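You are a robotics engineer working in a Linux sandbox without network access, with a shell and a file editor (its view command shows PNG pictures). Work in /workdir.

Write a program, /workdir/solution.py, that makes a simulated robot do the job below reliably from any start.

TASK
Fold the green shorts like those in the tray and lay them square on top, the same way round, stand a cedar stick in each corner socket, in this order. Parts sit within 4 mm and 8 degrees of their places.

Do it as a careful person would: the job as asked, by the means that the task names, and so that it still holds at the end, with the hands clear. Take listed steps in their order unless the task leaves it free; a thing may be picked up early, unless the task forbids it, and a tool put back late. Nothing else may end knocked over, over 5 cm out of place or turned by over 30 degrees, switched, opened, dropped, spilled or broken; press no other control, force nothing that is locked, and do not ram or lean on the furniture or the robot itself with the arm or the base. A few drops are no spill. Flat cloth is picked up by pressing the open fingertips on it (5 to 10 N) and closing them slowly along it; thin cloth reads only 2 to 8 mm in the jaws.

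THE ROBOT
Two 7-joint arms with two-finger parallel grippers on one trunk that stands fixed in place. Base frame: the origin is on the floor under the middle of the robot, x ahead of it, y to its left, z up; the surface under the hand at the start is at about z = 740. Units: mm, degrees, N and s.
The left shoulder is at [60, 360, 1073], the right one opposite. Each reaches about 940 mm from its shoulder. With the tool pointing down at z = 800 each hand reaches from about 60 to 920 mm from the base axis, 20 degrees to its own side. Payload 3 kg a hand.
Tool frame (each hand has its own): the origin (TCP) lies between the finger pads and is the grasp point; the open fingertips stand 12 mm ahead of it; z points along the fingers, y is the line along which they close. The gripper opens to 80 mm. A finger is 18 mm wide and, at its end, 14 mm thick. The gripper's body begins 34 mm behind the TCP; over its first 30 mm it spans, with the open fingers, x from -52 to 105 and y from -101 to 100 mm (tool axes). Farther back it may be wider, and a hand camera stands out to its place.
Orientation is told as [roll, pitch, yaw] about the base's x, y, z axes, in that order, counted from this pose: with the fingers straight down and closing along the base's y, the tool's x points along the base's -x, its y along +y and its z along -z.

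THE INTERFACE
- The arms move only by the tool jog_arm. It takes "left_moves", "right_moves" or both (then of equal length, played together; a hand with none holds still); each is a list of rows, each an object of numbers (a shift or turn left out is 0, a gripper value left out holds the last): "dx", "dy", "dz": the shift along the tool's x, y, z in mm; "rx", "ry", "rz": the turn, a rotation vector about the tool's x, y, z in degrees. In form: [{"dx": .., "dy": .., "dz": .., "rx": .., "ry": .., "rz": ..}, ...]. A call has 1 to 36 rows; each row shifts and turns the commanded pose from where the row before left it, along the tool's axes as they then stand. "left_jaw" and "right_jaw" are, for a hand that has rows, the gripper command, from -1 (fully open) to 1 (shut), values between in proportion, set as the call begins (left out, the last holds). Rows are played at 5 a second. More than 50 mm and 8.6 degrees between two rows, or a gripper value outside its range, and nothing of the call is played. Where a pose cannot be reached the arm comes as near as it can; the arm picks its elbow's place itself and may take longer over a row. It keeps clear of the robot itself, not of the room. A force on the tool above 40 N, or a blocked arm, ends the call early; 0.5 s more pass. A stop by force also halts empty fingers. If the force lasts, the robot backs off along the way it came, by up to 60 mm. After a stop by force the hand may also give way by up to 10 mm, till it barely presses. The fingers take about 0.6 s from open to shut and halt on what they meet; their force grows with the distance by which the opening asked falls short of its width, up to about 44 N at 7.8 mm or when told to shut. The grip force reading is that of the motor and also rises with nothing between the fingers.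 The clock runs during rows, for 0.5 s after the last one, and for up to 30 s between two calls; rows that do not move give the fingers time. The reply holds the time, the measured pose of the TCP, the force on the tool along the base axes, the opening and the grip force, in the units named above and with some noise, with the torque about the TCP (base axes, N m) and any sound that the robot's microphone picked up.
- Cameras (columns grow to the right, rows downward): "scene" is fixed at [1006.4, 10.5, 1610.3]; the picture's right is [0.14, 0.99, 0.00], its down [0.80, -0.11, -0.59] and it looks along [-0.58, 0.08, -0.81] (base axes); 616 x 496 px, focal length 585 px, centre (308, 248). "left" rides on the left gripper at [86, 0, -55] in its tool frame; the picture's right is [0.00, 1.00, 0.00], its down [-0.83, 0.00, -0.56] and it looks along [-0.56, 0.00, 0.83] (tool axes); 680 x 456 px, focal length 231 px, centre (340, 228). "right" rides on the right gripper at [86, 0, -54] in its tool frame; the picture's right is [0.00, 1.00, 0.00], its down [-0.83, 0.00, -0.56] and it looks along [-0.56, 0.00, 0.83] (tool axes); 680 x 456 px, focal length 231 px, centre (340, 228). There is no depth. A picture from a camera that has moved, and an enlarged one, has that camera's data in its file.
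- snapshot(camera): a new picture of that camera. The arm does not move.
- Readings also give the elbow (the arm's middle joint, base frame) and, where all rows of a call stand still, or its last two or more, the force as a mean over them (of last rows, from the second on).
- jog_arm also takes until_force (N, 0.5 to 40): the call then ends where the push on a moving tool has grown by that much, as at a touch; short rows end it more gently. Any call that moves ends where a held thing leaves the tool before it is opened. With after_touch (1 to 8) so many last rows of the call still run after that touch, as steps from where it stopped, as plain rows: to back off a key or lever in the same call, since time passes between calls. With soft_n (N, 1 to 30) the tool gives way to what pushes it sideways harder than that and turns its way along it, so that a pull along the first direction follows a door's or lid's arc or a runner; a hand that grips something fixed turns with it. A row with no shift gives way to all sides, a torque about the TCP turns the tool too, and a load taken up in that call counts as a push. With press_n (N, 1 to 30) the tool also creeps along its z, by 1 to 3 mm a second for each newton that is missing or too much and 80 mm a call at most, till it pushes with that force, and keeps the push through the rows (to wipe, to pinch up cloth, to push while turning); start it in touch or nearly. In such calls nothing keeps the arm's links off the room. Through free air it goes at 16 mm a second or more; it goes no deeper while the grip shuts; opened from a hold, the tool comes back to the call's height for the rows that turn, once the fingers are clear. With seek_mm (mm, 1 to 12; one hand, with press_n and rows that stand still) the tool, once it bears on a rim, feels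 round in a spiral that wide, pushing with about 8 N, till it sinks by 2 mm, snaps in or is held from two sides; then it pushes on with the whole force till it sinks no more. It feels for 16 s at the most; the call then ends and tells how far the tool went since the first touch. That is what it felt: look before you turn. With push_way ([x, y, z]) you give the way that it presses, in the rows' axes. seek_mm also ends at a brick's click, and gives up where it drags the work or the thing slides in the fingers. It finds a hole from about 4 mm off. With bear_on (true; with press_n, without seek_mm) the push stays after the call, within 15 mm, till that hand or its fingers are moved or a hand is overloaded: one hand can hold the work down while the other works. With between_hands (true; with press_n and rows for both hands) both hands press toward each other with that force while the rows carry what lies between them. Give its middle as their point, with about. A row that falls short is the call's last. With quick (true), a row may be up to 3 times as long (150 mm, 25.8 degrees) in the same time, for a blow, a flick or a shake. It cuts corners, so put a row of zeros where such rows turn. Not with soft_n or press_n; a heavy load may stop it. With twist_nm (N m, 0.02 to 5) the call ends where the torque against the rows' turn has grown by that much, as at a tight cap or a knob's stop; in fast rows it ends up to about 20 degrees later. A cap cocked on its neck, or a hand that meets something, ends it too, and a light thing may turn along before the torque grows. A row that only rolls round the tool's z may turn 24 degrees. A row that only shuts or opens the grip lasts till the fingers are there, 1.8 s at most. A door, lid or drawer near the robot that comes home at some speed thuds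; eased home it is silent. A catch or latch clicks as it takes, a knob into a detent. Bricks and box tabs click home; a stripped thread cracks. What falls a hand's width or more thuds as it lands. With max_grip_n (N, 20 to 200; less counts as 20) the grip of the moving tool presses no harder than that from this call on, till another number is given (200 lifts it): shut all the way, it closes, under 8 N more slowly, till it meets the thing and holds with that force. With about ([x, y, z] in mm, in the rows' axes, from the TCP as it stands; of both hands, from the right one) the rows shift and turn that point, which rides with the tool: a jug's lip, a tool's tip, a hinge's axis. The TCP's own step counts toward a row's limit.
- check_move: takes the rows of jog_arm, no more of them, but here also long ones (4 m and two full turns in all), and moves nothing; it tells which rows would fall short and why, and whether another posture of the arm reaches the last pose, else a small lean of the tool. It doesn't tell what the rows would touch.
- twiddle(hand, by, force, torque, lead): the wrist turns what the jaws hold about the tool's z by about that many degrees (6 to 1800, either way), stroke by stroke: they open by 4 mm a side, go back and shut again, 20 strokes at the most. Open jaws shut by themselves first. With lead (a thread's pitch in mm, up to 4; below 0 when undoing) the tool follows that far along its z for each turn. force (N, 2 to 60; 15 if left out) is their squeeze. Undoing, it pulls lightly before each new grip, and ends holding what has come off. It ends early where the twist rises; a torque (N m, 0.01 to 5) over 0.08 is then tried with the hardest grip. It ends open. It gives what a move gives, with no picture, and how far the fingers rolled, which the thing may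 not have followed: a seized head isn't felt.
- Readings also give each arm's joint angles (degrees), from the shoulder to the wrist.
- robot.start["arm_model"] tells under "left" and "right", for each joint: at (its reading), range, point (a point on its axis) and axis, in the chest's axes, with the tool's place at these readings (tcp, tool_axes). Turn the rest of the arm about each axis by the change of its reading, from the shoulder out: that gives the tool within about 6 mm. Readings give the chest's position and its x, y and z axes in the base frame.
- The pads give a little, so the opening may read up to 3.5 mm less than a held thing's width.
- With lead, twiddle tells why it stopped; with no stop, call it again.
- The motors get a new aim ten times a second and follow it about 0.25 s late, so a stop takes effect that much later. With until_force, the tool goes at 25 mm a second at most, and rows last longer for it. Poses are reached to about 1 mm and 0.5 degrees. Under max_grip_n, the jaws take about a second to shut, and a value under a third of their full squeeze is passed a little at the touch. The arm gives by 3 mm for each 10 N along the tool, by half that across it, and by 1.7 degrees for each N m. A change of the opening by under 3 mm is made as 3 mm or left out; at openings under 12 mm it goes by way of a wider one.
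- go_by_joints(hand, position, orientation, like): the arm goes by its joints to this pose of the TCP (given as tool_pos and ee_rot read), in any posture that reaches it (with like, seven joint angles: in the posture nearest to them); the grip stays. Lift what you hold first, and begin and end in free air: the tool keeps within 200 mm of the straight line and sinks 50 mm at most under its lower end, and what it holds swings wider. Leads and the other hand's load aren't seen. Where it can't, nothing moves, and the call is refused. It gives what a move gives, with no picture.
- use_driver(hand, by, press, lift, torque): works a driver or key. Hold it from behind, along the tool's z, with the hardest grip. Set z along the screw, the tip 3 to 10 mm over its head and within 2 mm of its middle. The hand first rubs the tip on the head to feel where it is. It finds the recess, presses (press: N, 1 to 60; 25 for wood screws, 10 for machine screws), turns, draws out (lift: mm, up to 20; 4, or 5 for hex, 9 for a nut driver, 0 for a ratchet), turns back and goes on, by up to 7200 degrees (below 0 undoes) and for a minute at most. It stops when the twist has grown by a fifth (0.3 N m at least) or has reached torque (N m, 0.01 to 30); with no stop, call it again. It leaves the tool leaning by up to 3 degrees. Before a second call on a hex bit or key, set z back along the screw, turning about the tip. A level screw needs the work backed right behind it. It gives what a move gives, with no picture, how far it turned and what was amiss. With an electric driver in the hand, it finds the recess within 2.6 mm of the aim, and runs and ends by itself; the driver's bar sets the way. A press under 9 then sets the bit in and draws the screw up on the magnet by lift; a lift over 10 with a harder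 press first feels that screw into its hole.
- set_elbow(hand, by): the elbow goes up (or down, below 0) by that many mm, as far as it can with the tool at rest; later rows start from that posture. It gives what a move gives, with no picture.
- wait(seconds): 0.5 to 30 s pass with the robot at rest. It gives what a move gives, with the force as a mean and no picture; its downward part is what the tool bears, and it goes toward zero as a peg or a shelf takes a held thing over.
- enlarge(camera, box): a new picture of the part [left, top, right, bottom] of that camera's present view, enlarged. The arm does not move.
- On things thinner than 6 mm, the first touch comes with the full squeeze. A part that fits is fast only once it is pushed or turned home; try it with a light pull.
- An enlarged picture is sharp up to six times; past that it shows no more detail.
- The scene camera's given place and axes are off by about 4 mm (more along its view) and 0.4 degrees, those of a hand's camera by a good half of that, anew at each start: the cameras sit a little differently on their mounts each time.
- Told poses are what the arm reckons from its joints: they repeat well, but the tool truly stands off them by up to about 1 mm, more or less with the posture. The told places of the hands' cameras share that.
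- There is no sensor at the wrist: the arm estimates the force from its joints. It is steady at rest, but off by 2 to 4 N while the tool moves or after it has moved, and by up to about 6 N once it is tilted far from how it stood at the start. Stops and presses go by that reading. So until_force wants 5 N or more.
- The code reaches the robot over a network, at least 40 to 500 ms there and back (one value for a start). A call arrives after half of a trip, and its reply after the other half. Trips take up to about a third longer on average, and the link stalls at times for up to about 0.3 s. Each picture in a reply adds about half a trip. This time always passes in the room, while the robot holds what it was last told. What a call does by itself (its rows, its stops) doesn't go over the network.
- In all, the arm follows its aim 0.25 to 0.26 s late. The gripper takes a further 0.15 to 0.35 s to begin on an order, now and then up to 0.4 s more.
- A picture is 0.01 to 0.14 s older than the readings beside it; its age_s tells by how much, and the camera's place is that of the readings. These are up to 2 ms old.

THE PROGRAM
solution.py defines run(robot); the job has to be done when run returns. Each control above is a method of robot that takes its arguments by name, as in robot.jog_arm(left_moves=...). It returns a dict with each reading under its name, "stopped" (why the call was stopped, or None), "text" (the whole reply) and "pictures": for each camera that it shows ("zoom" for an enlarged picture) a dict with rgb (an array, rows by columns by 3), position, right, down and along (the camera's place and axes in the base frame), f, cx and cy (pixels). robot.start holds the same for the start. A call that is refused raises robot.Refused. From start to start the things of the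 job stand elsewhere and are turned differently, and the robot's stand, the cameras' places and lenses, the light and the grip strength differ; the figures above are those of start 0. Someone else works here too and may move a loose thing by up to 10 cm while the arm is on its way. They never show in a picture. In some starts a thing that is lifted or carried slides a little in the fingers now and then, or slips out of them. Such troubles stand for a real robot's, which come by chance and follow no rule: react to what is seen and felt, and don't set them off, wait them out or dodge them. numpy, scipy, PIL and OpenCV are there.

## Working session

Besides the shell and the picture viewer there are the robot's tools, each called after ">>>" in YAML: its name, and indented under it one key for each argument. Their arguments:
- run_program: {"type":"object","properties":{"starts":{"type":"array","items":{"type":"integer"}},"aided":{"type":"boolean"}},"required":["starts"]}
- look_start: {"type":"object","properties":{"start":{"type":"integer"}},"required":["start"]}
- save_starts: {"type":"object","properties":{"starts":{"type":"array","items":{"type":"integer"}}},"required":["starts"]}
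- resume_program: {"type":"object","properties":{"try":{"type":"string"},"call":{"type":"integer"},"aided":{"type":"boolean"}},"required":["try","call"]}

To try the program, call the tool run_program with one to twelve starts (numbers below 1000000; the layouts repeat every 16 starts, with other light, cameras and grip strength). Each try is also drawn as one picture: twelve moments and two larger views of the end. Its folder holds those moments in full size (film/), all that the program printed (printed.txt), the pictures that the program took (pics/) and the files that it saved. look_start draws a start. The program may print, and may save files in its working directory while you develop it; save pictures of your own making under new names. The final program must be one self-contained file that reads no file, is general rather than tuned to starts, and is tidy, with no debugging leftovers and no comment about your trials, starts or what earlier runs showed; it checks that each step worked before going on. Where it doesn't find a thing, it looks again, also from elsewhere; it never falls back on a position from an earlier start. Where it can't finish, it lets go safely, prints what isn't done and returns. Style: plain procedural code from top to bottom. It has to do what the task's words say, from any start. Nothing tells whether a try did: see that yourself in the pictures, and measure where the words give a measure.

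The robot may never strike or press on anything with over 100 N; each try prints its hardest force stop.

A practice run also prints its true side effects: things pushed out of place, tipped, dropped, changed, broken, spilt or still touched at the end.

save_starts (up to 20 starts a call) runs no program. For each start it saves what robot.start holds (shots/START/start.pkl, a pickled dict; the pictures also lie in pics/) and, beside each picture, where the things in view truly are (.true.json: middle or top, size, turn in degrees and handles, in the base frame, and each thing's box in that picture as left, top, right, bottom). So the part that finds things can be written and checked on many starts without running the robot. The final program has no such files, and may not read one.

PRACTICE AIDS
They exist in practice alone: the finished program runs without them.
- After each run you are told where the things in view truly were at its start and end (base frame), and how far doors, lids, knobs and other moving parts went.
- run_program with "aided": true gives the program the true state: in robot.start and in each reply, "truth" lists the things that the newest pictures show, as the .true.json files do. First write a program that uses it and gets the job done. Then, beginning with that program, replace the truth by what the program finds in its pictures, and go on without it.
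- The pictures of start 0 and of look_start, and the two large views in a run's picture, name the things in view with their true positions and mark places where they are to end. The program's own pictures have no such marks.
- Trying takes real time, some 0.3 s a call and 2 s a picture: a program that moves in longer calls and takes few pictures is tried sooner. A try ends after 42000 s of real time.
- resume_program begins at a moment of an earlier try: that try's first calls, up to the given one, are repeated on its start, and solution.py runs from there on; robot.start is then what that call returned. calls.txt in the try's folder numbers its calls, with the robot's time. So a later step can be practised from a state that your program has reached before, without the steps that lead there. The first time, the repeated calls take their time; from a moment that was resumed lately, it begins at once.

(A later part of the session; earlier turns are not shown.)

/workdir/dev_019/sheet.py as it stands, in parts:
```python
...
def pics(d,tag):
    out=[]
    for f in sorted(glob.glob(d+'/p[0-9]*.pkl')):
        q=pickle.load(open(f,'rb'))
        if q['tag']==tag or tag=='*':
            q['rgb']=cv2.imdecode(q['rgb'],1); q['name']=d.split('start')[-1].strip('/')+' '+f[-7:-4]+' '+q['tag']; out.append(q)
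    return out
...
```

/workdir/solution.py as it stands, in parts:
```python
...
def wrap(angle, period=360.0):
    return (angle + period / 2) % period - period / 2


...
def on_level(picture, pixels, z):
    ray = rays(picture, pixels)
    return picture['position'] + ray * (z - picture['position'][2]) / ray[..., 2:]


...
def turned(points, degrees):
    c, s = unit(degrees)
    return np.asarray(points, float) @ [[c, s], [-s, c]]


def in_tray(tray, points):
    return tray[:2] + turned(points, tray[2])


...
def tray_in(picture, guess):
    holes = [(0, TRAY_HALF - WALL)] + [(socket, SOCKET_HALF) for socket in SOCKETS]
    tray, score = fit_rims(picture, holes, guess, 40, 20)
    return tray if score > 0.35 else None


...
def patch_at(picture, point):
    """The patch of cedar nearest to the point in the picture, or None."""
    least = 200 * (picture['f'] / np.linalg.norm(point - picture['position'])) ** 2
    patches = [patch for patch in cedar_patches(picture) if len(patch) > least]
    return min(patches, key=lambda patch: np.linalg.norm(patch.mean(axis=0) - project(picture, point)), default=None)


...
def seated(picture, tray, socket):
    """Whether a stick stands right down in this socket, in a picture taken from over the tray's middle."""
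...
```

```bash
cd /workdir && cat dev/core_sticks.py
```

```text
# ---------------------------------------------------------------- the tray

def find_tray(guess):
    """Looks at the tray from above. Gives its place and the picture."""
    for aside in ([0, 0], [-70, 60], [-40, -90]):
        look_from_above('right', guess[:2] + aside, 470)
        picture = close_up('right', [*guess[:2], RIM], 290)
        tray = tray_in(picture, guess)
        if tray is not None:
            log('tray', tray, [t['centre'] for t in true('storage tray')])  #dev
            state['tray'] = tray
            return tray, picture
        pile = max(pile_in(picture, guess, 300), cloth_in(picture, guess, 300, PILE_TOP), key=len)
        if len(pile) > 5000:
            guess = np.array([*middle_of(pile), 0.0])
    raise RuntimeError('the tray is not to be seen')


def survey():
    """Finds the tray by the pile in it, and the table's near edge."""
    for lookout in LOOKOUTS:
        picture = view('right', lookout, 560, to_rest('left'))
        pile = pile_in(picture, lookout, 600)
        if len(pile) < 5000:
            continue
        tray = tray_in(picture, np.array([*middle_of(pile), 0.0]))
        edge = None if tray is None else table_edge(picture, tray)
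        if edge is not None:
            log('edge', edge - tray[0])  #dev
            return find_tray(tray)[0], edge
    raise RuntimeError('the tray or the edge of the table is not to be seen')


def slide_tray(tray, goal, by_sticks):
    """Slides the tray with both hands, by its near wall or by the sticks in its near sockets."""
    def holds(place):
        if by_sticks:
            return {hand: pose(in_tray(place, socket), SEATED_TOP - 9, place[2]) for hand, socket in zip(HANDS, SOCKETS[2:])}
        return {hand: pose(in_tray(place, [WALL / 2 - TRAY_HALF[0], 20 + 95 * SIDE[hand]]), RIM - 2, place[2] - 90 * SIDE[hand])
                for hand in HANDS}

    first, last = holds(tray), holds(goal)
    for hand in HANDS if by_sticks else ():
        first[hand][4:] = last[hand][4:] = reaching(hand, last[hand], 16, unit(0))[4:]
    width, thickness = (48, STICK[0]) if by_sticks else (36, WALL)
    above = {hand: [clear_of_things(hand), raised(first[hand], 80)] for hand in HANDS}
    if travel(above, left_jaw=jaw(width), right_jaw=jaw(width)) and move_both(first, step=30, ease=3):
        grip(dict.fromkeys(HANDS, 0))
        if all(abs(opening(hand) - thickness) < 4 for hand in HANDS):
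            move_both(last, step=20, ease=3, rest=1)
        grip(dict.fromkeys(HANDS, width))
    move_both({hand: raised(pose_of(hand), 110) for hand in HANDS})
    travel(to_rest('left'))


def bring_tray(tray, goal, by_sticks=False):
    """Gets the tray to the goal. Gives its place there."""
    for _ in range(4):
        tray = find_tray(tray)[0]
        if np.linalg.norm(tray[:2] - goal[:2]) < 8 and abs(tray[2] - goal[2]) < 2:
            return tray
        slide_tray(tray, goal, by_sticks)
        tray = np.array([*pose_of('right')[:2] + ([179, 154] if by_sticks else [197, 75]), goal[2]])
    raise RuntimeError('the tray does not slide to its place')


# ---------------------------------------------------------------- the sticks
# The right hand holds a stick STICK_HOLD above its foot, tilted as its reach asks.

def holds_stick():
    return np.abs(opening('right') - STICK).min() < 3.5


def look_at_stick(xy, others, yaw=None):
    """The stick near this place (or None), and where the other sticks are."""
    look_from_above('right', xy, 230, yaw)
    picture = close_up('right', [*xy, TABLE + 40], 120)
    stick = stick_at(picture, xy)
    if stick is None:
        return None, others
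    log('stick', stick[0], heading(stick[1][:, 0]), stick[1][2, 2], [(t['centre'], t['yaw']) for t in true('cedar stick') if np.linalg.norm(t['centre'] - stick[0]) < 40])  #dev
    others = [other for other in others if np.linalg.norm(other - xy) > 80]
    for other in sticks_in(picture):
        fit = stick_at(picture, other)
        others.append(other if fit is None else fit[0][:2])
    return stick, [other for other in others if np.linalg.norm(other - stick[0][:2]) > 22]


def stands_on_table(stick):
    return abs(stick[1][2, 2]) > 0.98 and stick[0][2] < TABLE + 45


def stick_grasps(stick, tilts):
    """Ways to take the stick: the pose, the width there, the tilts for taking and for setting down, the height of the hold, a cost."""
    middle, axes = stick
    lowest = [-np.inf, -np.inf, TABLE + 18]
    for across, width in zip(np.vstack([axes.T, -axes.T]), np.tile(STICK, 2)):
        yaw = wrap(heading(across) - 135) + 45
        up = max(axes[:, 2], -axes[:, 2], key=lambda end: end[2] + 0.3 * end[:2] @ unit(yaw))
        slope = heading([up[2], up[:2] @ unit(yaw)])
        upper_end = np.maximum(middle + (STICK_HOLD - STICK[2] / 2) * up, lowest)
        askew = 300 * abs(across[2])
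        for tilt in tilts:
            if width < STICK[2] and abs(tilt - slope) < 56:
                yield tilted(upper_end, yaw, tilt), width, (tilt, np.clip(tilt - slope, -38, 38)), STICK_HOLD, askew + 0.5 * tilt
            for shift in (0, -18, 18):
                if abs(up[2]) < 0.7 and (width < STICK[2] or not shift):
                    grasp = tilted(np.maximum(middle + shift * up, lowest), yaw, tilt - 14)
                    yield grasp, width, (tilt - 14,) * 2, 18, askew + 0.5 * (tilt + abs(shift)) + 20 + width


def off_tray(points, tray):
    return (np.abs(turned(points[..., :2] - tray[:2], -tray[2])) - TRAY_HALF).max(axis=-1)


def clash(p, width, others, tray):
    """By how much the open hand in this pose would come too near to other sticks and to the tray's walls."""
    fingers = [[0, side * (width / 2 + 16), 10] for side in (1, -1)]
    parts = p[:3] + np.vstack([fingers, HAND_EDGE]) @ tool_axes(p).T
    room = min([np.linalg.norm(part[:2] - other) for part in parts for other in others if part[2] < TABLE + STICK[2] + 5] + [36])
    outside = off_tray(parts, tray)
    on_wall = np.minimum(16 - np.r_[np.abs(outside[:2] + WALL / 2), outside[2:]], RIM + 6 - parts[:, 2])
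    return 36 - room + max(on_wall.max(), 0)


def carrying_path(corners, yaws, tilts):
    """Poses from corner to corner. After the first leg the tool turns and tilts evenly from its first values to its last."""
    corners = np.array(corners)
    marks = np.r_[0.0, np.cumsum(np.linalg.norm(np.diff(corners[:, :2], axis=0), axis=1) + 1e-3)]
    stops = np.union1d(marks[1:], np.linspace(marks[1], marks[-1], 14))
    return [tilted([np.interp(stop, marks, column) for column in corners.T], np.interp(stop, marks[[1, -1]], yaws),
                   np.interp(stop, marks[[1, -1]], tilts)) for stop in stops]


def carry_stick(stick, others, tray, route, tilts, yaws):
    """Takes the stick in the easiest way along the route (x, y, height over the table). Gives the path, or None if it is lost."""
    plans = []
    for grasp, width, tilting, hold, cost in stick_grasps(stick, tilts):
        corners = [grasp[:3]] + [[x, y, TABLE + hold + lift] for x, y, lift in [(*grasp[:2], route[0][2]), *route]]
        for yaw in np.add(yaws, 90 * (width == STICK[2])):
            path = carrying_path(corners, [grasp[3], yaw], tilting)
            risk = 8 * (clash(grasp, width, others, tray) + clash(raised(path[-1], -LOW_LIFT), width, others, tray))
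            risk += 100 * sum(np.linalg.norm(grasp[:3] - p[:3]) < 10 and abs(wrap(grasp[3] - p[3], 180)) < 20 for p in state['missed grasps'])
            effort = max(strain('right', p) for p in [grasp, *path]) + 0.04 * (abs(yaw - grasp[3]) + abs(grasp[3] - pose_of('right')[3]))
            plans.append((cost + risk + effort, grasp, width, path))
    _, grasp, width, path = min(plans, key=lambda plan: plan[0])
    log('plan', _, width, grasp, path[-1])  #dev
    if travel({'right': [raised(grasp, 80)]}, right_jaw=jaw(width + 20)):
        care = {'step': 30} if stands_on_table(stick) else {'step': 5, 'until_force': 12}
        if move({'right': [grasp]}, **care) or pose_of('right')[2] < grasp[2] + 10:
            grip({'right': 0}, max_grip_n=200)
    state['missed grasps'] = [] if holds_stick() else [*state['missed grasps'], grasp]
    if holds_stick() and move({'right': path}, step=40, ease=3) and holds_stick():
        return path
    set_stick_down()
    return None


def set_stick_down():
    """Lowers a held stick till it touches, and takes the hand away."""
    if holds_stick():
        move({'right': [raised(pose_of('right'), TABLE + 14 - pose_of('right')[2])]}, step=2, ease=1, until_force=6)
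    release_stick()


def release_stick():
    grip({'right': max(opening('right'), STICK[0]) + 18})
    move({'right': [raised(pose_of('right'), 75)]}, step=30)


def free_way(corners, others, tray):
    points = np.vstack([np.linspace(a, b, 40) for a, b in zip(corners, corners[1:])])
    return off_tray(points, tray).min() > 20 and all(np.linalg.norm(points - other, axis=1).min() > 40 for other in others)


def park_stick(xy, sticks, tray, edge, row):
    """Brings the stick to the farthest free place of the row, keeping it just over the table where the way is free."""
    stick, others = look_at_stick(xy, sticks)
    if stick is None:
        return
    spot = max(row, key=lambda place: min([np.linalg.norm(place - other) for other in others] + [45]))
    ways = [[spot], [(edge + 60, stick[0][1]), (edge + 60, spot[1]), spot]]
    routes = [[(*corner, LOW_LIFT) for corner in way] for way in ways if stands_on_table(stick) and free_way([stick[0][:2], *way], others, tray)]
    routes.append([(*spot, 100), (*spot, LOW_LIFT)])
    if carry_stick(stick, others, tray, routes[0], (14, 26, 38), (-90, 90)):
        set_stick_down()


def in_row(xy, row):
    return np.linalg.norm(row - xy, axis=1).min() < 22


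def clear_sticks_away(tray, edge, row):
    """Lines the sticks up beside the tray, out of the way of the tray and the cloth."""
    misses = 0
    for _ in range(20):
        sticks = sticks_in(view('right', LOOKOUTS[misses % len(LOOKOUTS)], 560))
        loose = [xy for xy in sticks if not in_row(xy, row)]
        if loose:
            park_stick(min(loose, key=lambda xy: xy[1] + 0.7 * xy[0]), sticks, tray, edge, row)
        elif len(sticks) == len(SOCKETS) or misses == len(LOOKOUTS) - 1:
            return
        else:
            misses += 1
    raise RuntimeError('the sticks cannot be cleared away')


def aim_at_socket(tray, socket, hover):
    """The pose that has the held stick's foot on the socket's mouth, or None.

    The socket is seen from outside the tray and from inside; the two views agree only at the camera's true height."""
    mouth = np.array([*in_tray(tray, socket), RIM])
    sights = []
    for share in (1.3, 0.7):
        move({'right': [np.r_[in_tray(tray, socket * [1, share]), hover[2:]]]}, step=30, rest=1)
        foot = raised(pose_of('right'), -STICK_HOLD)[:3]
        picture = close_up('right', (foot + mouth) / 2, 62)
        fits = [fit_rims(picture, [(0, SOCKET_HALF)], np.array([*mouth[:2], tray[2]]), 10, 0)]
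        if not sights:
            fits.append(fit_foot(picture, foot, hover[3]))
            hand = foot[:2]
        log('fits', *[f[0][:2] for f in fits], *[f[1] for f in fits])  #dev
        if min(score for _, score in fits) < 0.5:
            return None
        sights += [(place[:2], (place[:2] - picture['position'][:2]) / (picture['position'][2] - RIM)) for place, _ in fits]
    places, slants = np.array(sights).transpose(1, 0, 2)
    higher = (places[0, 1] - places[2, 1]) / (slants[2, 1] - slants[0, 1])
    outer, foot, inner = places + higher * slants
    log('aim', higher, (outer + inner) / 2, foot - hand)  #dev
    return np.r_[(outer + inner) / 2 + hand - foot, RIM + STICK_HOLD, hover[3:]]


def feel_into_socket(aim):
    """Lowers the stick at the aim and, where it meets the rim, at places round it. True once it is in."""
    for offset in PROBES:
        spot = aim + [*offset, 0, 0, 0, 0]
        move({'right': [np.r_[pose_of('right')[:2], aim[2] + 8, aim[3:]], raised(spot, 7)]}, step=15, rest=1)
        move({'right': [raised(spot, -27)]}, step=3.5, ease=1, until_force=7)
        log('probe', offset, pose_of('right')[2] - aim[2])  #dev
        if not holds_stick() or pose_of('right')[2] < aim[2] - 12:
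            return True
    move({'right': [raised(spot, 9)]})
    return False


def socket_stick(stick, others, tray, socket, filled):
    """Takes a stick from the row, low along the tray's end to the socket, and stands it in there, or else back in the row."""
    corner, beside = in_tray(tray, [socket[0], -200]), in_tray(tray, socket * [1, 1.3])
    hover = RIM - TABLE + 10
    lift = hover + 35 * any(np.linalg.norm(corner - place) < 80 for place in filled)
    route = [(tray[0] + 125 * np.sign(socket[0]), stick[0][1], lift), (*corner, lift), (*beside, lift), (*beside, hover)]
    path = carry_stick(stick, others, tray, route, (14,), (180 + tray[2],))
    if path is None:
        return
    for _ in range(2):
        aim = aim_at_socket(tray, socket, path[-1])
        if not holds_stick() or aim is not None and feel_into_socket(aim):
            release_stick()
            return
    move({'right': path[::-1]}, step=40, ease=3)
    set_stick_down()


def fill_sockets(tray, edge, row):
    """Stands a stick in each socket. Gives the tray's place, and the sockets that stay empty."""
    for attempts_left in range(24, -1, -1):
        tray, picture = find_tray(tray)
        empty = [socket for socket in SOCKETS if not seated(picture, tray, socket)]
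        if not empty or not attempts_left:
            break
        filled = [in_tray(tray, socket) for socket in SOCKETS if seated(picture, tray, socket)]
        for lookout in [None, *LOOKOUTS]:
            sticks = sticks_in(picture if lookout is None else view('right', lookout, 560))
            free = [xy for xy in sticks if all(np.linalg.norm(xy - place) > 35 for place in filled)]
            if free:
                break
        else:
            break
        xy = max(free, key=lambda xy: 1000 * in_row(xy, row) + np.sign(empty[0][0]) * xy[0])
        stick, others = look_at_stick(xy, sticks, 90) if in_row(xy, row) else (None, None)
        if stick is not None and stands_on_table(stick):
            socket_stick(stick, others, tray, empty[0], filled)
        else:
            park_stick(xy, sticks, tray, edge, row)
    return tray, empty
```

```bash
cd /workdir && cat dev/core_cloth.py
```

```text
# ---------------------------------------------------------------- handling cloth

def holds_cloth(*hands):
    return all(1 < opening(hand) < 25 for hand in hands)


def pinch(poses, width):
    """Presses the open fingertips on the cloth, closes them and lifts a little. A hand that misses tries again, wider."""
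    need(all(p[2] > PILE_TOP or off_tray(p, state['tray']) > FINGER_ROOM for p in poses.values()), 'the cloth lies too near the tray')
    approach = {hand: [clear_of_things(hand), raised(p, 90)] for hand, p in poses.items()}
    need(travel(approach, **{hand + '_jaw': jaw(width) for hand in poses}), 'a hand cannot get to the cloth')
    for wider, force in ((0, 7), (16, 9), (32, 10)):
        widths = dict.fromkeys(poses, min(width + wider, 80))
        if wider:
            grip(widths)
        move({hand: [raised(p, (widths[hand] / 2 + 14) * abs(tool_axes(p)[2, 1]))] for hand, p in poses.items()}, ease=3)
        grip(widths, rows=4, press_n=force)
        grip(dict.fromkeys(poses, 0), rows=5, press_n=force, max_grip_n=100)
        [state['robot'].snapshot(camera=hand) for hand in poses if PICS]  #dev
        move({hand: [raised(pose_of(hand), 30)] for hand in poses}, step=25)
        poses = {hand: p for hand, p in poses.items() if not holds_cloth(hand)}
        if not poses:
            return
        print('missed', sys._getframe(1).f_code.co_name, *poses)  #dev
    raise RuntimeError('the cloth is not caught')


def find_shorts(hand, xy, height, meanwhile=None):
    """Looks for the shorts from over this place, then from elsewhere. Gives the places they cover and the picture."""
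    for place in (xy, xy + [-40, 220 * SIDE[hand]], xy + [-40, -330 * SIDE[hand]]):
        picture = view(hand, place, height, meanwhile)
        points = cloth_in(picture, place)
        if len(points) > 1000:
            return points, picture
    raise RuntimeError('the shorts are not to be seen')


def easy_yaw(hand, xy, yaw):
    middle = bearing(hand, xy) - SIDE[hand] * 5
    return middle + wrap(yaw - middle, 180)


def at_tip(hand, points, way, depth):
    """The pose that pinches the outline's farthest tip along `way` from its two sides."""
    tip, inward = tip_of(points, way)
    p = pose(tip + depth * inward, TABLE + 17, easy_yaw(hand, tip, heading(inward)))
    if stretch(hand, p) > EASY_REACH[1]:
        askew = wrap(p[3] - bearing(hand, p), 180)
        p[3] += np.clip(askew, -30, 30) - askew
    return reaching(hand, p, 34, unit(p[3]))


def side_by_side(x, y, z, span, yaws, most=80, lean=0):
    return {hand: reaching(hand, pose((x, y + SIDE[hand] * span / 2), z, yaws[hand], (lean, 0)), most) for hand in HANDS}


def span_of_hands():
    return np.linalg.norm(pose_of('left')[:3] - pose_of('right')[:3])


def draw_cloth(hand, poses, **options):
    need(move({hand: poses}, **options) and holds_cloth(hand), 'the cloth slipped or a hand was stopped')
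    need(np.linalg.norm(pose_of(hand)[:3] - poses[-1][:3]) < 40, 'a hand fell short')


def carry_cloth(*pairs, **options):
    need(move_both(*pairs, **options) and holds_cloth(*HANDS), 'the cloth slipped or a hand was stopped')


def pull_on_hands():
    return np.mean([-SIDE[hand] * state['reply'][hand + '_contact_force'][1] for hand in HANDS])


def tighten(most):
    """Parts the hands till the cloth between them is taut, or they are this far apart. Gives their distance."""
    slack = pull_on_hands()
    for _ in range(3):
        more = (most - span_of_hands()) / 2
        if more < 2 or pull_on_hands() > slack + 1.2:
            break
        move_both({hand: pose_of(hand) + [0, SIDE[hand] * more, 0, 0, 0, 0] for hand in HANDS}, step=3, ease=1, until_force=5.5)
        need(holds_cloth(*HANDS), 'the cloth slipped from a hand')
        log('span', span_of_hands(), pull_on_hands() - slack)  #dev
    return span_of_hands()


def trail(start, way, marks, yaw):
    """Poses of the left hand at these distances along `way` and heights over the table."""
    return [reaching('left', pose(start + way * distance, TABLE + height, yaw), 50) for distance, height in marks]


def let_go(hand):
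    """Opens the fingers in two steps and rises between them, so that they push no cloth aside."""
    grip({hand: 20})
    move({hand: [raised(pose_of(hand), 12)]})
    grip({hand: 40})


def put_cloth_down(edge):
    """Lays whatever the hands hold on the free part of the table, and takes them away."""
    holders = [hand for hand in HANDS if holds_cloth(hand)][:1]
    for hand in HANDS:
        if hand not in holders:
            grip({hand: 60})
            travel(to_rest(hand))
    for hand in holders:
        yaw = np.clip(pose_of(hand)[3], -70, 70) * (hand == 'left') + 60 * (hand == 'right')
        above = reaching(hand, raised(pose_of(hand), max(TABLE + 500 - pose_of(hand)[2], 0)))
        move({hand: [above] + [reaching(hand, pose((max(edge + 220, 600), 220), TABLE + height, yaw)) for height in (560, 110)]}, ease=3)
        grip({hand: 60})
        travel(to_rest(hand))


# ---------------------------------------------------------------- spreading the shorts
# Hung by one point, the shorts trail a corner of a hem lowest; hung by that, the other leg's.

def pick_up_shorts(tray):
    """The left hand takes the shorts wherever they lie, and holds them high."""
    points, picture = find_shorts('left', np.array([620.0, 230.0]), 520, to_rest('right'))
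    on_table = points[off_tray(points, tray) > FINGER_ROOM]
    if len(on_table) > 2000:
        middle = on_table.mean(axis=0)
        tail = on_table[np.argmax(np.linalg.norm(on_table - middle, axis=1))] - middle
        place = on_table[np.argmin(np.linalg.norm(on_table - middle - 0.42 * tail, axis=1))]
        p = reaching('left', pose(place, TABLE + 32, easy_yaw('left', place, heading(tail))), 20)
        need(travel({'left': [raised(p, 100)]}, left_jaw=jaw(60)), 'a hand cannot get to the cloth')
        move({'left': [p]})
        grip({'left': 0}, max_grip_n=100)
        move({'left': [raised(p, 40)]})
        if not holds_cloth('left'):
            pinch({'left': raised(p, -13)}, 60)
    else:
        travel({'right': [OUT_OF_WAY]})
        on_pile = cloth_in(picture, tray, 400, PILE_TOP + 12)
        need(len(on_pile) > 1000, 'the shorts are not to be seen')
        middle = np.clip(on_pile.mean(axis=0) + [-15, 45], tray[:2] - [100, 20], tray[:2] + [40, 110])
        pinch({'left': reaching('left', pose(middle, PILE_TOP + 36, -45), 20)}, 60)
    draw_cloth('left', [reaching('left', pose(middle, TABLE + 440, 0))])


def take_first_corner(start):
    """Trails the hanging shorts over the table, lets go, and takes the tip that trailed last."""
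    way = unit(78)
    path = trail(start, way, [(0, 650), (50, 560), (540, 120), (620, 80)], 0)
    draw_cloth('left', path[:1], ease=4, rest=2)
    draw_cloth('left', path[1:], step=40, ease=3)
    grip({'left': 60})
    points, _ = find_shorts('left', start + way * 280, 450)
    pinch({'left': at_tip('left', points, -way, 22)}, 60)
    if opening('left') > BARE_CORNER:
        grip({'left': 60})
        raise RuntimeError('the first corner is bunched')


def take_second_corner(start, yaw):
    """The left hand hangs the shorts by their corner and trails their lower end; the right hand takes its tip."""
    way, p = unit(heading([640, 650] - start)), pose_of('left')
    path = trail(start, way, [(-70, 735), (45, 650), (255, 585), (455, 412)], yaw)
    if p[2] < TABLE + 60:
        lifting = trail(p[:2], way, [(100, 310)], p[3]) + trail(p[:2], way, [(100, 660)], yaw)
    else:
        lifting = [reaching('left', pose((start[0] + 90, 400), TABLE + 560, yaw))]
    draw_cloth('left', lifting + path[:1], ease=5, rest=2)
    draw_cloth('left', path[1:], step=40, ease=3)
    points = cloth_in(view('right', start + way * 130, 330), start + way * 130)
    need(len(points) > 1000, 'the shorts are not to be seen')
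    tip = at_tip('right', points, -way, 18)
    need(stretch('right', tip) < EASY_REACH[1] + 6, 'the second corner is out of reach')
    pinch({'right': tip}, 52)


def lay_by_corners(near):
    """Stretches the shorts between the hands and lays them down away from the robot, their lower edge at x = near."""
    def hands(x, z):
        return side_by_side(x, CLOTH_LINE, TABLE + z, span, {'left': -90, 'right': 90})

    span, far = min(span_of_hands(), 530) - 10, min(near + 390, 845)
    carry_cloth({hand: raised(pose_of(hand), 150 if pose_of(hand)[2] < TABLE + 160 else 20) for hand in HANDS},
                hands(near + 40, 550), ease=4, rest=1)
    span = min(tighten(605) - 40, 550)
    carry_cloth(hands(near - 15, 495), ease=3, rest=3)
    carry_cloth(hands(near + 25, 420), hands(near + 110, 380), hands(far, 460 + near - far), step=35, ease=3)


def waist_corners(points):
    return {hand: tip_of(points, unit(180 - 28 * SIDE[hand])) for hand in HANDS}


def take_stray_leg(points):
    """Laid by a hem and the waist, the shorts point their free leg at the robot. The hand on that side takes its tip."""
    tip = tip_of(points, unit(180))[0]
    if area_of(points) > 112000 and pose_of('left')[0] - tip[0] > 285 and abs(tip[1] - CLOTH_LINE) > 110:
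        hand = 'left' if tip[1] > CLOTH_LINE else 'right'
        if hand == 'left':
            grip({'left': 60})
            travel(to_rest('right'))
        pinch({hand: at_tip(hand, points, unit(180), 20)}, 56)


def spread_shorts(tray, edge):
    """Gets the shorts lying open with their waistband toward the robot. Gives the places they cover."""
    start, near = np.array([max(edge + 110, 490), 65]), np.clip(455, edge + 55, edge + 210)
    pick_up_shorts(tray)
    take_first_corner(start)
    for yaw in (-110, -40, -160, -80):
        if not holds_cloth('right'):
            travel(to_rest('right'))
            take_second_corner(start, yaw)
        lay_by_corners(near)
        grip({'right': 70})
        points, _ = find_shorts('right', np.array([near + 130, CLOTH_LINE - 40]), 500)
        corners = waist_corners(points)
        log('waist', np.linalg.norm(corners['left'][0] - corners['right'][0]), area_of(points))  #dev
        if area_of(points) > 126000 and 300 < np.linalg.norm(corners['left'][0] - corners['right'][0]) < 400:
            grip({'left': 70})
            return points
        take_stray_leg(points)
    raise RuntimeError('the shorts do not fall open')


def open_legs(points, edge):
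    """Peels the shorts up by the waist till the legs' inner flaps fall open, and lays them back."""
    def hands(x, z, most, lean):
        return side_by_side(x, CLOTH_LINE, TABLE + z, span, {'left': -45, 'right': 45}, most, lean)

    pinch({hand: reaching(hand, pose(tip + 19 * inward, TABLE + 17, -45 * SIDE[hand]), 24)
           for hand, (tip, inward) in waist_corners(points).items()}, 54)
    span, start, end = span_of_hands() - 6, (pose_of('left')[0] + pose_of('right')[0]) / 2, max(edge - 45, 390)
    top = min(start + 375, edge + 605, 835)
    carry_cloth(hands(start + 110, 160, 30, 10), hands(top, 365, 80, 15), step=40, ease=3, rest=3)
    if span < 320:
        span = tighten(335) - 4
    carry_cloth(hands(top - 25, min(top - end - 10, 345), 80, 15), hands(end + 60, 90, 10, 10), hands(end, 24, 0, 4), step=35, ease=3)
    grip(dict.fromkeys(HANDS, 60))
    points, _ = find_shorts('left', np.array([end + 220, CLOTH_LINE]), 540, to_rest('right'))
    log('area', area_of(points))  #dev
    need(area_of(points) > 178000, 'the shorts do not lie flat')
    return points


# ---------------------------------------------------------------- folding the shorts
# Those on the pile are halved along and across: one fold toward the robot, one to its left, the waistband on top at the far side.

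def take_side_seams(points):
    """Each hand pinches a side seam where the fold across is to run."""
    seams = {}
    for hand, side in SIDE.items():
        outmost = side * (side * points[:, 1]).max()
        x = end_of(points, 0, outmost - 15 * side, outmost - 115 * side) - LEG_LENGTH
        y = end_of(points, 1, x - 4, x + 4, side) - 15 * side
        seams[hand] = reaching(hand, pose((x, y), TABLE + 17, 89 - side), 16)
    log('seams', seams['left'][:2], seams['right'][:2])  #dev
    pinch(seams, 40)


def lay_doubled(pile):
    """Hangs the shorts from their side seams and lays them down doubled, the right half on the pile."""
    def hands(x, z, most=60, lean=10, y=pile[1] + 164, drop=30):
        pair = side_by_side(x, y, TABLE + z, span, {'left': 88, 'right': 90}, most, lean)
        return {'left': raised(pair['left'], -drop), 'right': pair['right']}

    fold, span = pile[0] - 131, span_of_hands() - 6
    x, y = (pose_of('left')[:2] + pose_of('right')[:2]) / 2
    carry_cloth({hand: raised(pose_of(hand), 145) for hand in HANDS}, hands(max(x, fold + 130), 330, y=y - 0.1 * (y - pile[1]), drop=0),
                hands(fold + 200, 390, drop=0), ease=4, rest=1)
    span = tighten(536) - 4
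    need(span > 490, 'the side seams are not caught')
    carry_cloth(hands(fold + 375, 355, lean=24), ease=3, rest=3)
    state['robot'].snapshot(camera='scene')  #dev
    carry_cloth(hands(fold + 335, 315, lean=14), hands(fold + 255, 280), hands(fold + 150, 195, 10), hands(fold + 55, 108, 0),
                hands(fold, 59, 0), step=30, ease=3)


def lies_doubled(halves, middle):
    """Whether the fold is straight, and waistband and hems lie where they should, on both sides of the fold's middle."""
    left, right = ((halves[hand] - middle) * [1, SIDE[hand]] for hand in HANDS)
    sag, band = end_of(right, 0, 5, 50, -1), end_of(right, 0, 0, 30)
    corners, hems = ([end_of(half, 0, *strip) for half in (left, right)] for strip in ((140, 155), (225, 255)))
    log('doubled', sag, band, corners, hems)  #dev
    return sag < 27 and 234 < band < 278 and min(corners) > band - 26 and 160 < min(hems) and max(hems) < 226


def fold_across(pile):
    """Lays the held shorts down doubled. Gives the fold's two ends and the outer corner of the left hem."""
    for relays_left in (2, 1, 0):
        lay_doubled(pile)
        ends = {hand: pose_of(hand)[:2] for hand in HANDS}
        middle = (ends['left'] + ends['right']) / 2
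        grip({'left': 40})
        picture = view('left', middle + [130, 30], 480)
        halves = {hand: cloth_in(picture, middle + [130, 0], z=z) for hand, z in (('left', TABLE + 12), ('right', PILE_TOP + 7))}
        need(len(halves['left']) > 1000, 'the shorts are not to be seen')
        ends['left'] = tip_of(halves['left'], unit(140))[0] + [8, -17]
        if lies_doubled(halves, middle):
            break
        need(relays_left, 'the shorts do not lie evenly doubled')
        pinch({'left': pose(ends['left'], TABLE + 17, 88)}, 36)
    grip({'right': 40})
    travel({'left': [pose((580, 480), TABLE + 240, 60)],
            'right': [raised(pose_of('right'), 60), pose(ends['right'] + [110, 0], TABLE + 200, 90)]})
    return ends, tip_of(halves['left'], unit(55))[0]


def take_left_half(ends, hem):
    """The right hand takes the left leg's hem and draws it aside; the left hand takes the fold's left end."""
    log('hems', ends['left'], ends['right'], hem)  #dev
    move({'right': [pose(ends['left'] + [180, -200], TABLE + 220, 190)]})
    pinch({'right': reaching('right', pose(hem + 17 * unit(225), TABLE + 17, 216), 36, unit(36))}, 46)
    aside = pose(ends['left'] + 172 * unit(-36), TABLE + 55, 144, (6, 8))
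    draw_cloth('right', [aside], step=30, ease=3)
    if state['reply']['right_joint angles'][2] < 25:
        go_by_joints('right', aside, ELBOW_OUT)
    pinch({'left': pose(ends['left'], TABLE + 17, 88, (0, -12))}, 34)


def fold_along(ends):
    """Turns the left half over onto the right: the right hand leads with the hem, the left follows with the fold."""
    middle = (ends['left'] + ends['right']) / 2
    pairs = []
    for x, y, z, hem_way, hem_rise, yaw in TURNING:
        xy = middle + [x, y]
        pairs.append({'left': pose(xy, TABLE + z, min(yaw, bearing('left', xy) + 105), 10 * unit(hem_way) + [0, -25]),
                      'right': pose(xy + 160 * unit(hem_way), TABLE + z + hem_rise, hem_way + 180, [0, 5] - 8 * unit(hem_way))})
    last = pairs[-1]
    last['right'][:3] = [*(ends['right'] + [188, -30]), PILE_TOP + 28]
    apart = last['left'][:3] - last['right'][:3]
    last['left'][:3] = last['right'][:3] + apart * 158 / np.linalg.norm(apart)
    carry_cloth(*pairs, step=30, ease=3)
    move({'right': [raised(last['right'], -9)]})
    let_go('right')
    move({'right': [raised(pose_of('right'), 80), OUT_OF_WAY]})
    state['robot'].snapshot(camera='right')  #dev
    closing = [pose(ends['right'] + [60, 45], PILE_TOP + 82, -45, (10, -15)), pose(ends['right'] + [38, 0], PILE_TOP + 47, -85, (12, -12)),
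               pose(ends['right'] + [17, 0], PILE_TOP + 25, -90, (12, -12))]
    draw_cloth('left', closing, step=20, ease=3)
    state['robot'].snapshot(camera='right')  #dev
    let_go('left')
    travel({'left': [raised(pose_of('left'), 90), REST['left']]})


def pat_flat(pile):
    """Pats the folded shorts down, along their folds and then their open sides."""
    pats = [pose(pile + place, PILE_TOP + 26, 90) for place in PATS]
    need(travel({'right': [raised(pats[0], 90)]}, right_jaw=jaw(30)), 'a hand cannot get to the pile')
    for p in pats:
        move({'right': [np.r_[pose_of('right')[:2], raised(p, 48)[2:]], raised(p, 48), p]}, step=35)
        if tuple(p[:2] - pile)[1] < -80 or p is pats[2]: state['robot'].snapshot(camera='right')  #dev


def inspect_fold(outline):
    """Checks that the folded shorts cover the pile's outline closely and that their top is smooth."""
    pile = middle_of(outline)
    look_from_above('right', pile, 460)
    picture = close_up('right', [*pile, PILE_TOP + 12], 230)
    points = cloth_in(picture, pile, 260, PILE_TOP + 12)
    need(len(points) > 1000, 'the shorts are not on the pile')
    beyond = np.array([outline.min(axis=0) - points.min(axis=0), points.max(axis=0) - outline.max(axis=0)])
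    apart = max(KDTree(outline).query(points)[0].max(), KDTree(points).query(outline)[0].max())
    colours, _, places = overhead(picture, PILE_TOP + 17, pile, 150)
    x, y = np.moveaxis(places - pile, -1, 0)
    top = (np.abs(x + 20) < 85) & (y < 135) & (y > 0.42 * x - 25)
    creases = ndimage.gaussian_gradient_magnitude(np.log(colours[..., 1] + 4.0), 1.2)[top] > 0.03
    log('neat', beyond, apart, creases.sum())  #dev
    need(-14 <= beyond.min() and (beyond <= MOST_OVERHANG).all() and apart < 32, 'the shorts do not lie square on the pile')
    need(end_of(points, 0, pile[1] - 110, pile[1] + 130, -1) - points[:, 0].min() < 15, 'a corner of the shorts sticks out')
    need((np.abs(beyond.sum(axis=0) - 13) <= 23).all(), 'the shorts are not folded to the size of the others')
    need(creases.mean() < 0.025, 'the shorts do not lie smooth')


def fold_shorts(tray, edge):
    """Folds the shorts onto the pile, starting again whenever a step has not worked. True once they lie neatly."""
    for _ in range(24):
        try:
            points = open_legs(spread_shorts(tray, edge), edge)
            tray, picture = find_tray(tray)
            outline = pile_in(picture, tray[:2], 260)
            need(len(outline) > 5000, 'the pile is not to be seen')
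            take_side_seams(points)
            ends, hem = fold_across(middle_of(outline))
            take_left_half(ends, hem)
            fold_along(ends)
            pat_flat(middle_of(outline))
            inspect_fold(outline)
            need(state['robot'].t > AGAIN, 'GOOD')  #dev
            return True
        except RuntimeError as trouble:
            print('The fold has to be started again:', trouble)
            log('AGAIN', trouble)  #dev
            put_cloth_down(edge)
            if state['robot'].t > LIMIT: return False  #dev
        if state['reply']['clock'] > FOLDING_TIME:
            break
    return False


# ---------------------------------------------------------------- the job

def run(robot):
    state.update({'robot': robot, 'reply': robot.start, 'yaw': {'left': -70.0, 'right': 70.0}, 'missed grasps': []})
    begin(robot)  #dev
    folded, empty = False, SOCKETS
    try:
        home, edge = survey()
        place = np.minimum(WORK_PLACE, [edge + 386, np.inf, np.inf])
        row = np.array([[max(edge + 60, place[0] - 125) + 70 * step, min(home[1], place[1]) - 222] for step in (3, 2, 1, 0)])
        clear_sticks_away(home, edge, row)
        tray = bring_tray(home, place)
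        folded = fold_shorts(tray, edge)
        if folded:
            tray, empty = fill_sockets(tray, edge, row)
        bring_tray(tray, home, by_sticks=not len(empty))
    except RuntimeError as trouble:
        print('Stopped:', trouble)
    travel({**to_rest('left'), **to_rest('right')})
    if not folded:
        print('Not done: the shorts do not lie neatly folded on the pile.')
    if len(empty):
        print('Not done:', len(empty), 'of the sockets have no stick.')
```

```bash
cd /workdir && cat dev/hook.py dev/sheet.py && ls runs | tail -40 | tr '\n' ' ' && ls runs/021_start88 | head
```

```text
# ======== dev hook ========
import pickle, sys
class Spy:
    def __init__(s, robot):
        s.r = robot; s.start = robot.start; s.Refused = robot.Refused; s.n = 0; s.log = open('log.txt', 'w'); s.truth = robot.start.get('truth'); s.t = 0; s.tag = ''
    def note(s, *a):
        s.log.write('# ' + ' '.join(str(np.round(x, 1).tolist()) if isinstance(x, (np.ndarray, float, np.floating)) else str(x) for x in a) + '\n'); s.log.flush()
    def __getattr__(s, name):
        def call(**kw):
            try: r = getattr(s.r, name)(**kw)
            except s.Refused as e:
                s.note('REFUSED', name, str(e)[:200]); raise
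            s.n += 1
            f = sys._getframe(1); names = []
            while f and f.f_code.co_name != 'run': names.append(f.f_code.co_name); f = f.f_back
            skip = ('jog', 'move', 'move_both', 'grip', 'travel', 'view', 'close_up', 'look_from_above', 'find_shorts', 'carry_cloth', '<listcomp>', 'call')
            names = [n for n in names if n not in skip] + ['run', 'run']
            s.tag = names[0] if names[0] != 'pinch' else 'pinch_' + names[1]
            s.t = r.get('clock', s.t)
            opts = {k: (round(v, 2) if isinstance(v, float) else v) for k, v in kw.items() if not k.endswith('_moves') and not isinstance(v, list)}
            line = f'{s.n} t={s.t} {name} <{s.tag}> {opts}'
            for h in HANDS:
                if h + '_moves' in kw or kw.get('hand') == h:
                    if h + '_tool_pos' in r:
                        line += f" | {h[0].upper()}[{len(kw.get(h + '_moves', []))}] {r[h + '_tool_pos']} {r[h + '_ee_rot']} F{r[h + '_contact_force']} w{r[h + '_grip_width']} q{[int(q) for q in r[h + '_joint angles']]}"
            if r.get('stopped'): line += ' STOP ' + r['stopped'][:80]
            for l in r['text'].split('\n'):
                if 'short' in l or 'sound' in l or 'heard' in l or 'left the' in l or 'slid' in l: line += ' !! ' + l[:150]
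            if r.get('pictures'):
                s.truth = r.get('truth')
                for c, p in r['pictures'].items():
                    q = dict(p); q['rgb'] = cv2.imencode('.png', p['rgb'])[1]; q['truth'] = s.truth; q['tag'] = s.tag; q['hands'] = {h: pose_of(h) for h in HANDS}
                    pickle.dump(q, open(f'p{s.n:03d}.pkl', 'wb'))
                line += ' tag=' + s.tag
                for t in s.truth or []:
                    if 'own_corners' in t: line += f" TRUE H{[[int(v) for v in c] for c in t['own_corners'][:2]]} W{[[int(v) for v in c] for c in t['own_corners'][2:]]} N{[int(v) for v in t['neck']]} top{t['top_z']} open{t['lies_open']}"
            s.log.write(line + '\n'); s.log.flush()
            return r
        return call
def begin(robot):
    spy = Spy(robot)
    state['robot'] = spy
    global LANE
    LANE = LANES.get(robot.start['left_tool_pos'][0], 0)
    return spy
PICS = False
def true(name):
    return [t for t in state['robot'].truth or [] if t['name'] == name]
def log(*a):
    state['robot'].note(*a)
def tag(t):
    state['robot'].tag = t
def G():
    return true('green shorts')[0]
AGAIN = 0; LIMIT = 1100
# usage: sheet.py out cols width tag[,tag] rundirs...   (tags may carry :index)
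import sys,glob,pickle,cv2,numpy as np
def load(f):
    q=pickle.load(open(f,'rb')); q['rgb']=cv2.imdecode(q['rgb'],1); return q
def pics(d,tag):
    out=[]
    for f in sorted(glob.glob(d+'/p[0-9]*.pkl')):
        q=pickle.load(open(f,'rb'))
        if q['tag']==tag or tag=='*':
            q['rgb']=cv2.imdecode(q['rgb'],1); q['name']=d.split('start')[-1].strip('/')+' '+f[-7:-4]+' '+q['tag']; out.append(q)
    return out
def sheet(out,cols,w,items,gamma=0.8):
    ims=[]; h=int(w*items[0][0].shape[0]/items[0][0].shape[1])
    for im,name in items:
        s=min(w/im.shape[1],h/im.shape[0]); im=cv2.resize(im,None,fx=s,fy=s,interpolation=cv2.INTER_AREA if s<1 else cv2.INTER_CUBIC)
        c=np.zeros((h,w,3),np.uint8); im=im[:h,:w]; c[:im.shape[0],:im.shape[1]]=(255*(im[...,::-1]/255.)**gamma).astype(np.uint8)
        cv2.putText(c,name,(3,13),0,0.45,(0,0,0),3); cv2.putText(c,name,(3,13),0,0.45,(0,255,255),1); ims.append(c)
    while len(ims)%cols: ims.append(np.zeros_like(ims[0]))
    cv2.imwrite(out,np.vstack([np.hstack(ims[i:i+cols]) for i in range(0,len(ims),cols)]))
if __name__=='__main__':
    items=[]
    for d in sys.argv[5:]:
        for t in sys.argv[4].split(','):
            ps=pics(d,t.split(':')[0])
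            if ':' in t:
                i=int(t.split(':')[1]); ps=[ps[i]] if -len(ps)<=i<len(ps) else [dict(rgb=np.zeros((456,680,3),np.uint8),name='-')]
            items+=[(p['rgb'],p['name']) for p in ps]
    sheet(sys.argv[1],int(sys.argv[2]),int(sys.argv[3]),items)
016_start8 016_start9 017_start12 018_start12 019_start1 019_start10 019_start12 019_start13 019_start14 019_start24 019_start25 019_start27 019_start3 019_start5 019_start6 019_start9 020_start64 020_start66 020_start67 020_start68 020_start70 020_start71 020_start72 020_start73 020_start75 020_start76 020_start78 020_start79 021_start104 021_start81 021_start84 021_start85 021_start86 021_start88 021_start89 021_start90 021_start92 021_start93 021_start94 021_start99 calls.txt
film
film.png
log.txt
p002.pkl
p004.pkl
p006.pkl
p008.pkl
p017.pkl
p019.pkl
```

```bash
cd /workdir && cp -r dev dev_021 && nproc && cat > tmp/k1.py <<'E'
import sys,glob,pickle,numpy as np,cv2
sys.path.insert(0,'dev'); sys.path.insert(0,'.')
from sheet import pics
import solution as s
from multiprocessing import Pool
def job(d):
    out=[]
    for p in pics(d,'find_tray'):
        tr=[t for t in p['truth'] if t['name']=='storage tray']
        if not tr: continue
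        tr=tr[0]
        st=[t for t in p['truth'] if t['name']=='cedar stick']
        guess=np.array([*tr['centre'][:2],s.wrap(tr['yaw'],90)])
        near=[t for t in st if min(np.linalg.norm(s.in_tray(guess,k)-t['centre'][:2]) for k in s.SOCKETS)<25]
        if not near: continue
        tray=s.tray_in(p,guess)
        if tray is None: out.append((p['name'],'notray')); continue
        for i,k in enumerate(s.SOCKETS):
            tt=[t for t in st if np.linalg.norm(s.in_tray(guess,k)-t['centre'][:2])<8]
            truth=bool(tt) and abs(tt[0]['centre'][2]-776)<4
            top=np.array([*s.in_tray(tray,k),s.SEATED_TOP]); patch=s.patch_at(p,top)
            o=None if patch is None else (s.turned(s.on_level(p,patch,s.SEATED_TOP)[:,:2]-top[:2],-tray[2])*np.sign(k)).max(0)
            out.append((p['name'],i,truth,bool(s.seated(p,tray,k)),o,tt[0]['centre'][2] if tt else None))
    return out
if __name__=='__main__':
    R=sum(Pool(4).map(job,sorted(glob.glob('runs/019*')+glob.glob('runs/02[01]*'))),[])
    pickle.dump(R,open('tmp/k1.pkl','wb'))
    print(len(R))
    for r in R:
        if r[1]=='notray' or r[2]!=r[3]: print(r[0],*[np.round(x,1) if isinstance(x,np.ndarray) else x for x in r[1:]])
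    O=np.array([r[4] for r in R if r[1]!='notray' and r[2] and r[3]]); print(np.percentile(O,[0,1,50,99,100],axis=0).round(1))
E
time python tmp/k1.py
```

```text
2
868
71 182 find_tray 0 True False [ 1.6 10.9] 777.0
71 257 find_tray 3 True False [ 5.4 10.5] 777.0
75 195 find_tray 0 True False [ 3.3 11.9] 777.0
76 276 find_tray 0 True False [ 2.3 12. ] 777.0
78 515 find_tray 1 True False [ 6.  12.2] 777.0
78 535 find_tray 2 True False [10.9  5.2] 777.0
88 264 find_tray 0 True False [3.4 7.8] 777.0
88 300 find_tray 1 True False [ 5.5 10.5] 777.0
88 318 find_tray 1 True False [ 5.4 12.8] 777.0
88 320 find_tray 1 True False [ 5.1 12.8] 777.0
88 338 find_tray 1 True False [ 4.8 13.1] 777.0
88 340 find_tray 1 True False [ 4.6 12.5] 777.0
88 350 find_tray 1 True False [ 5.1 13.1] 777.0
88 416 find_tray 1 True False [ 5.4 10.6] 777.0
89 499 find_tray 0 True False [ 5.4 13.1] 777.0
92 323 find_tray 3 True False [ 4.1 12. ] 777.0
[[ 6.6  6. ]
 [ 7.1  6.9]
 [12.7 12.4]
 [16.2 15.3]
 [17.  15.4]]
real	3m38.419s
user	6m13.715s
sys	0m56.904s
```

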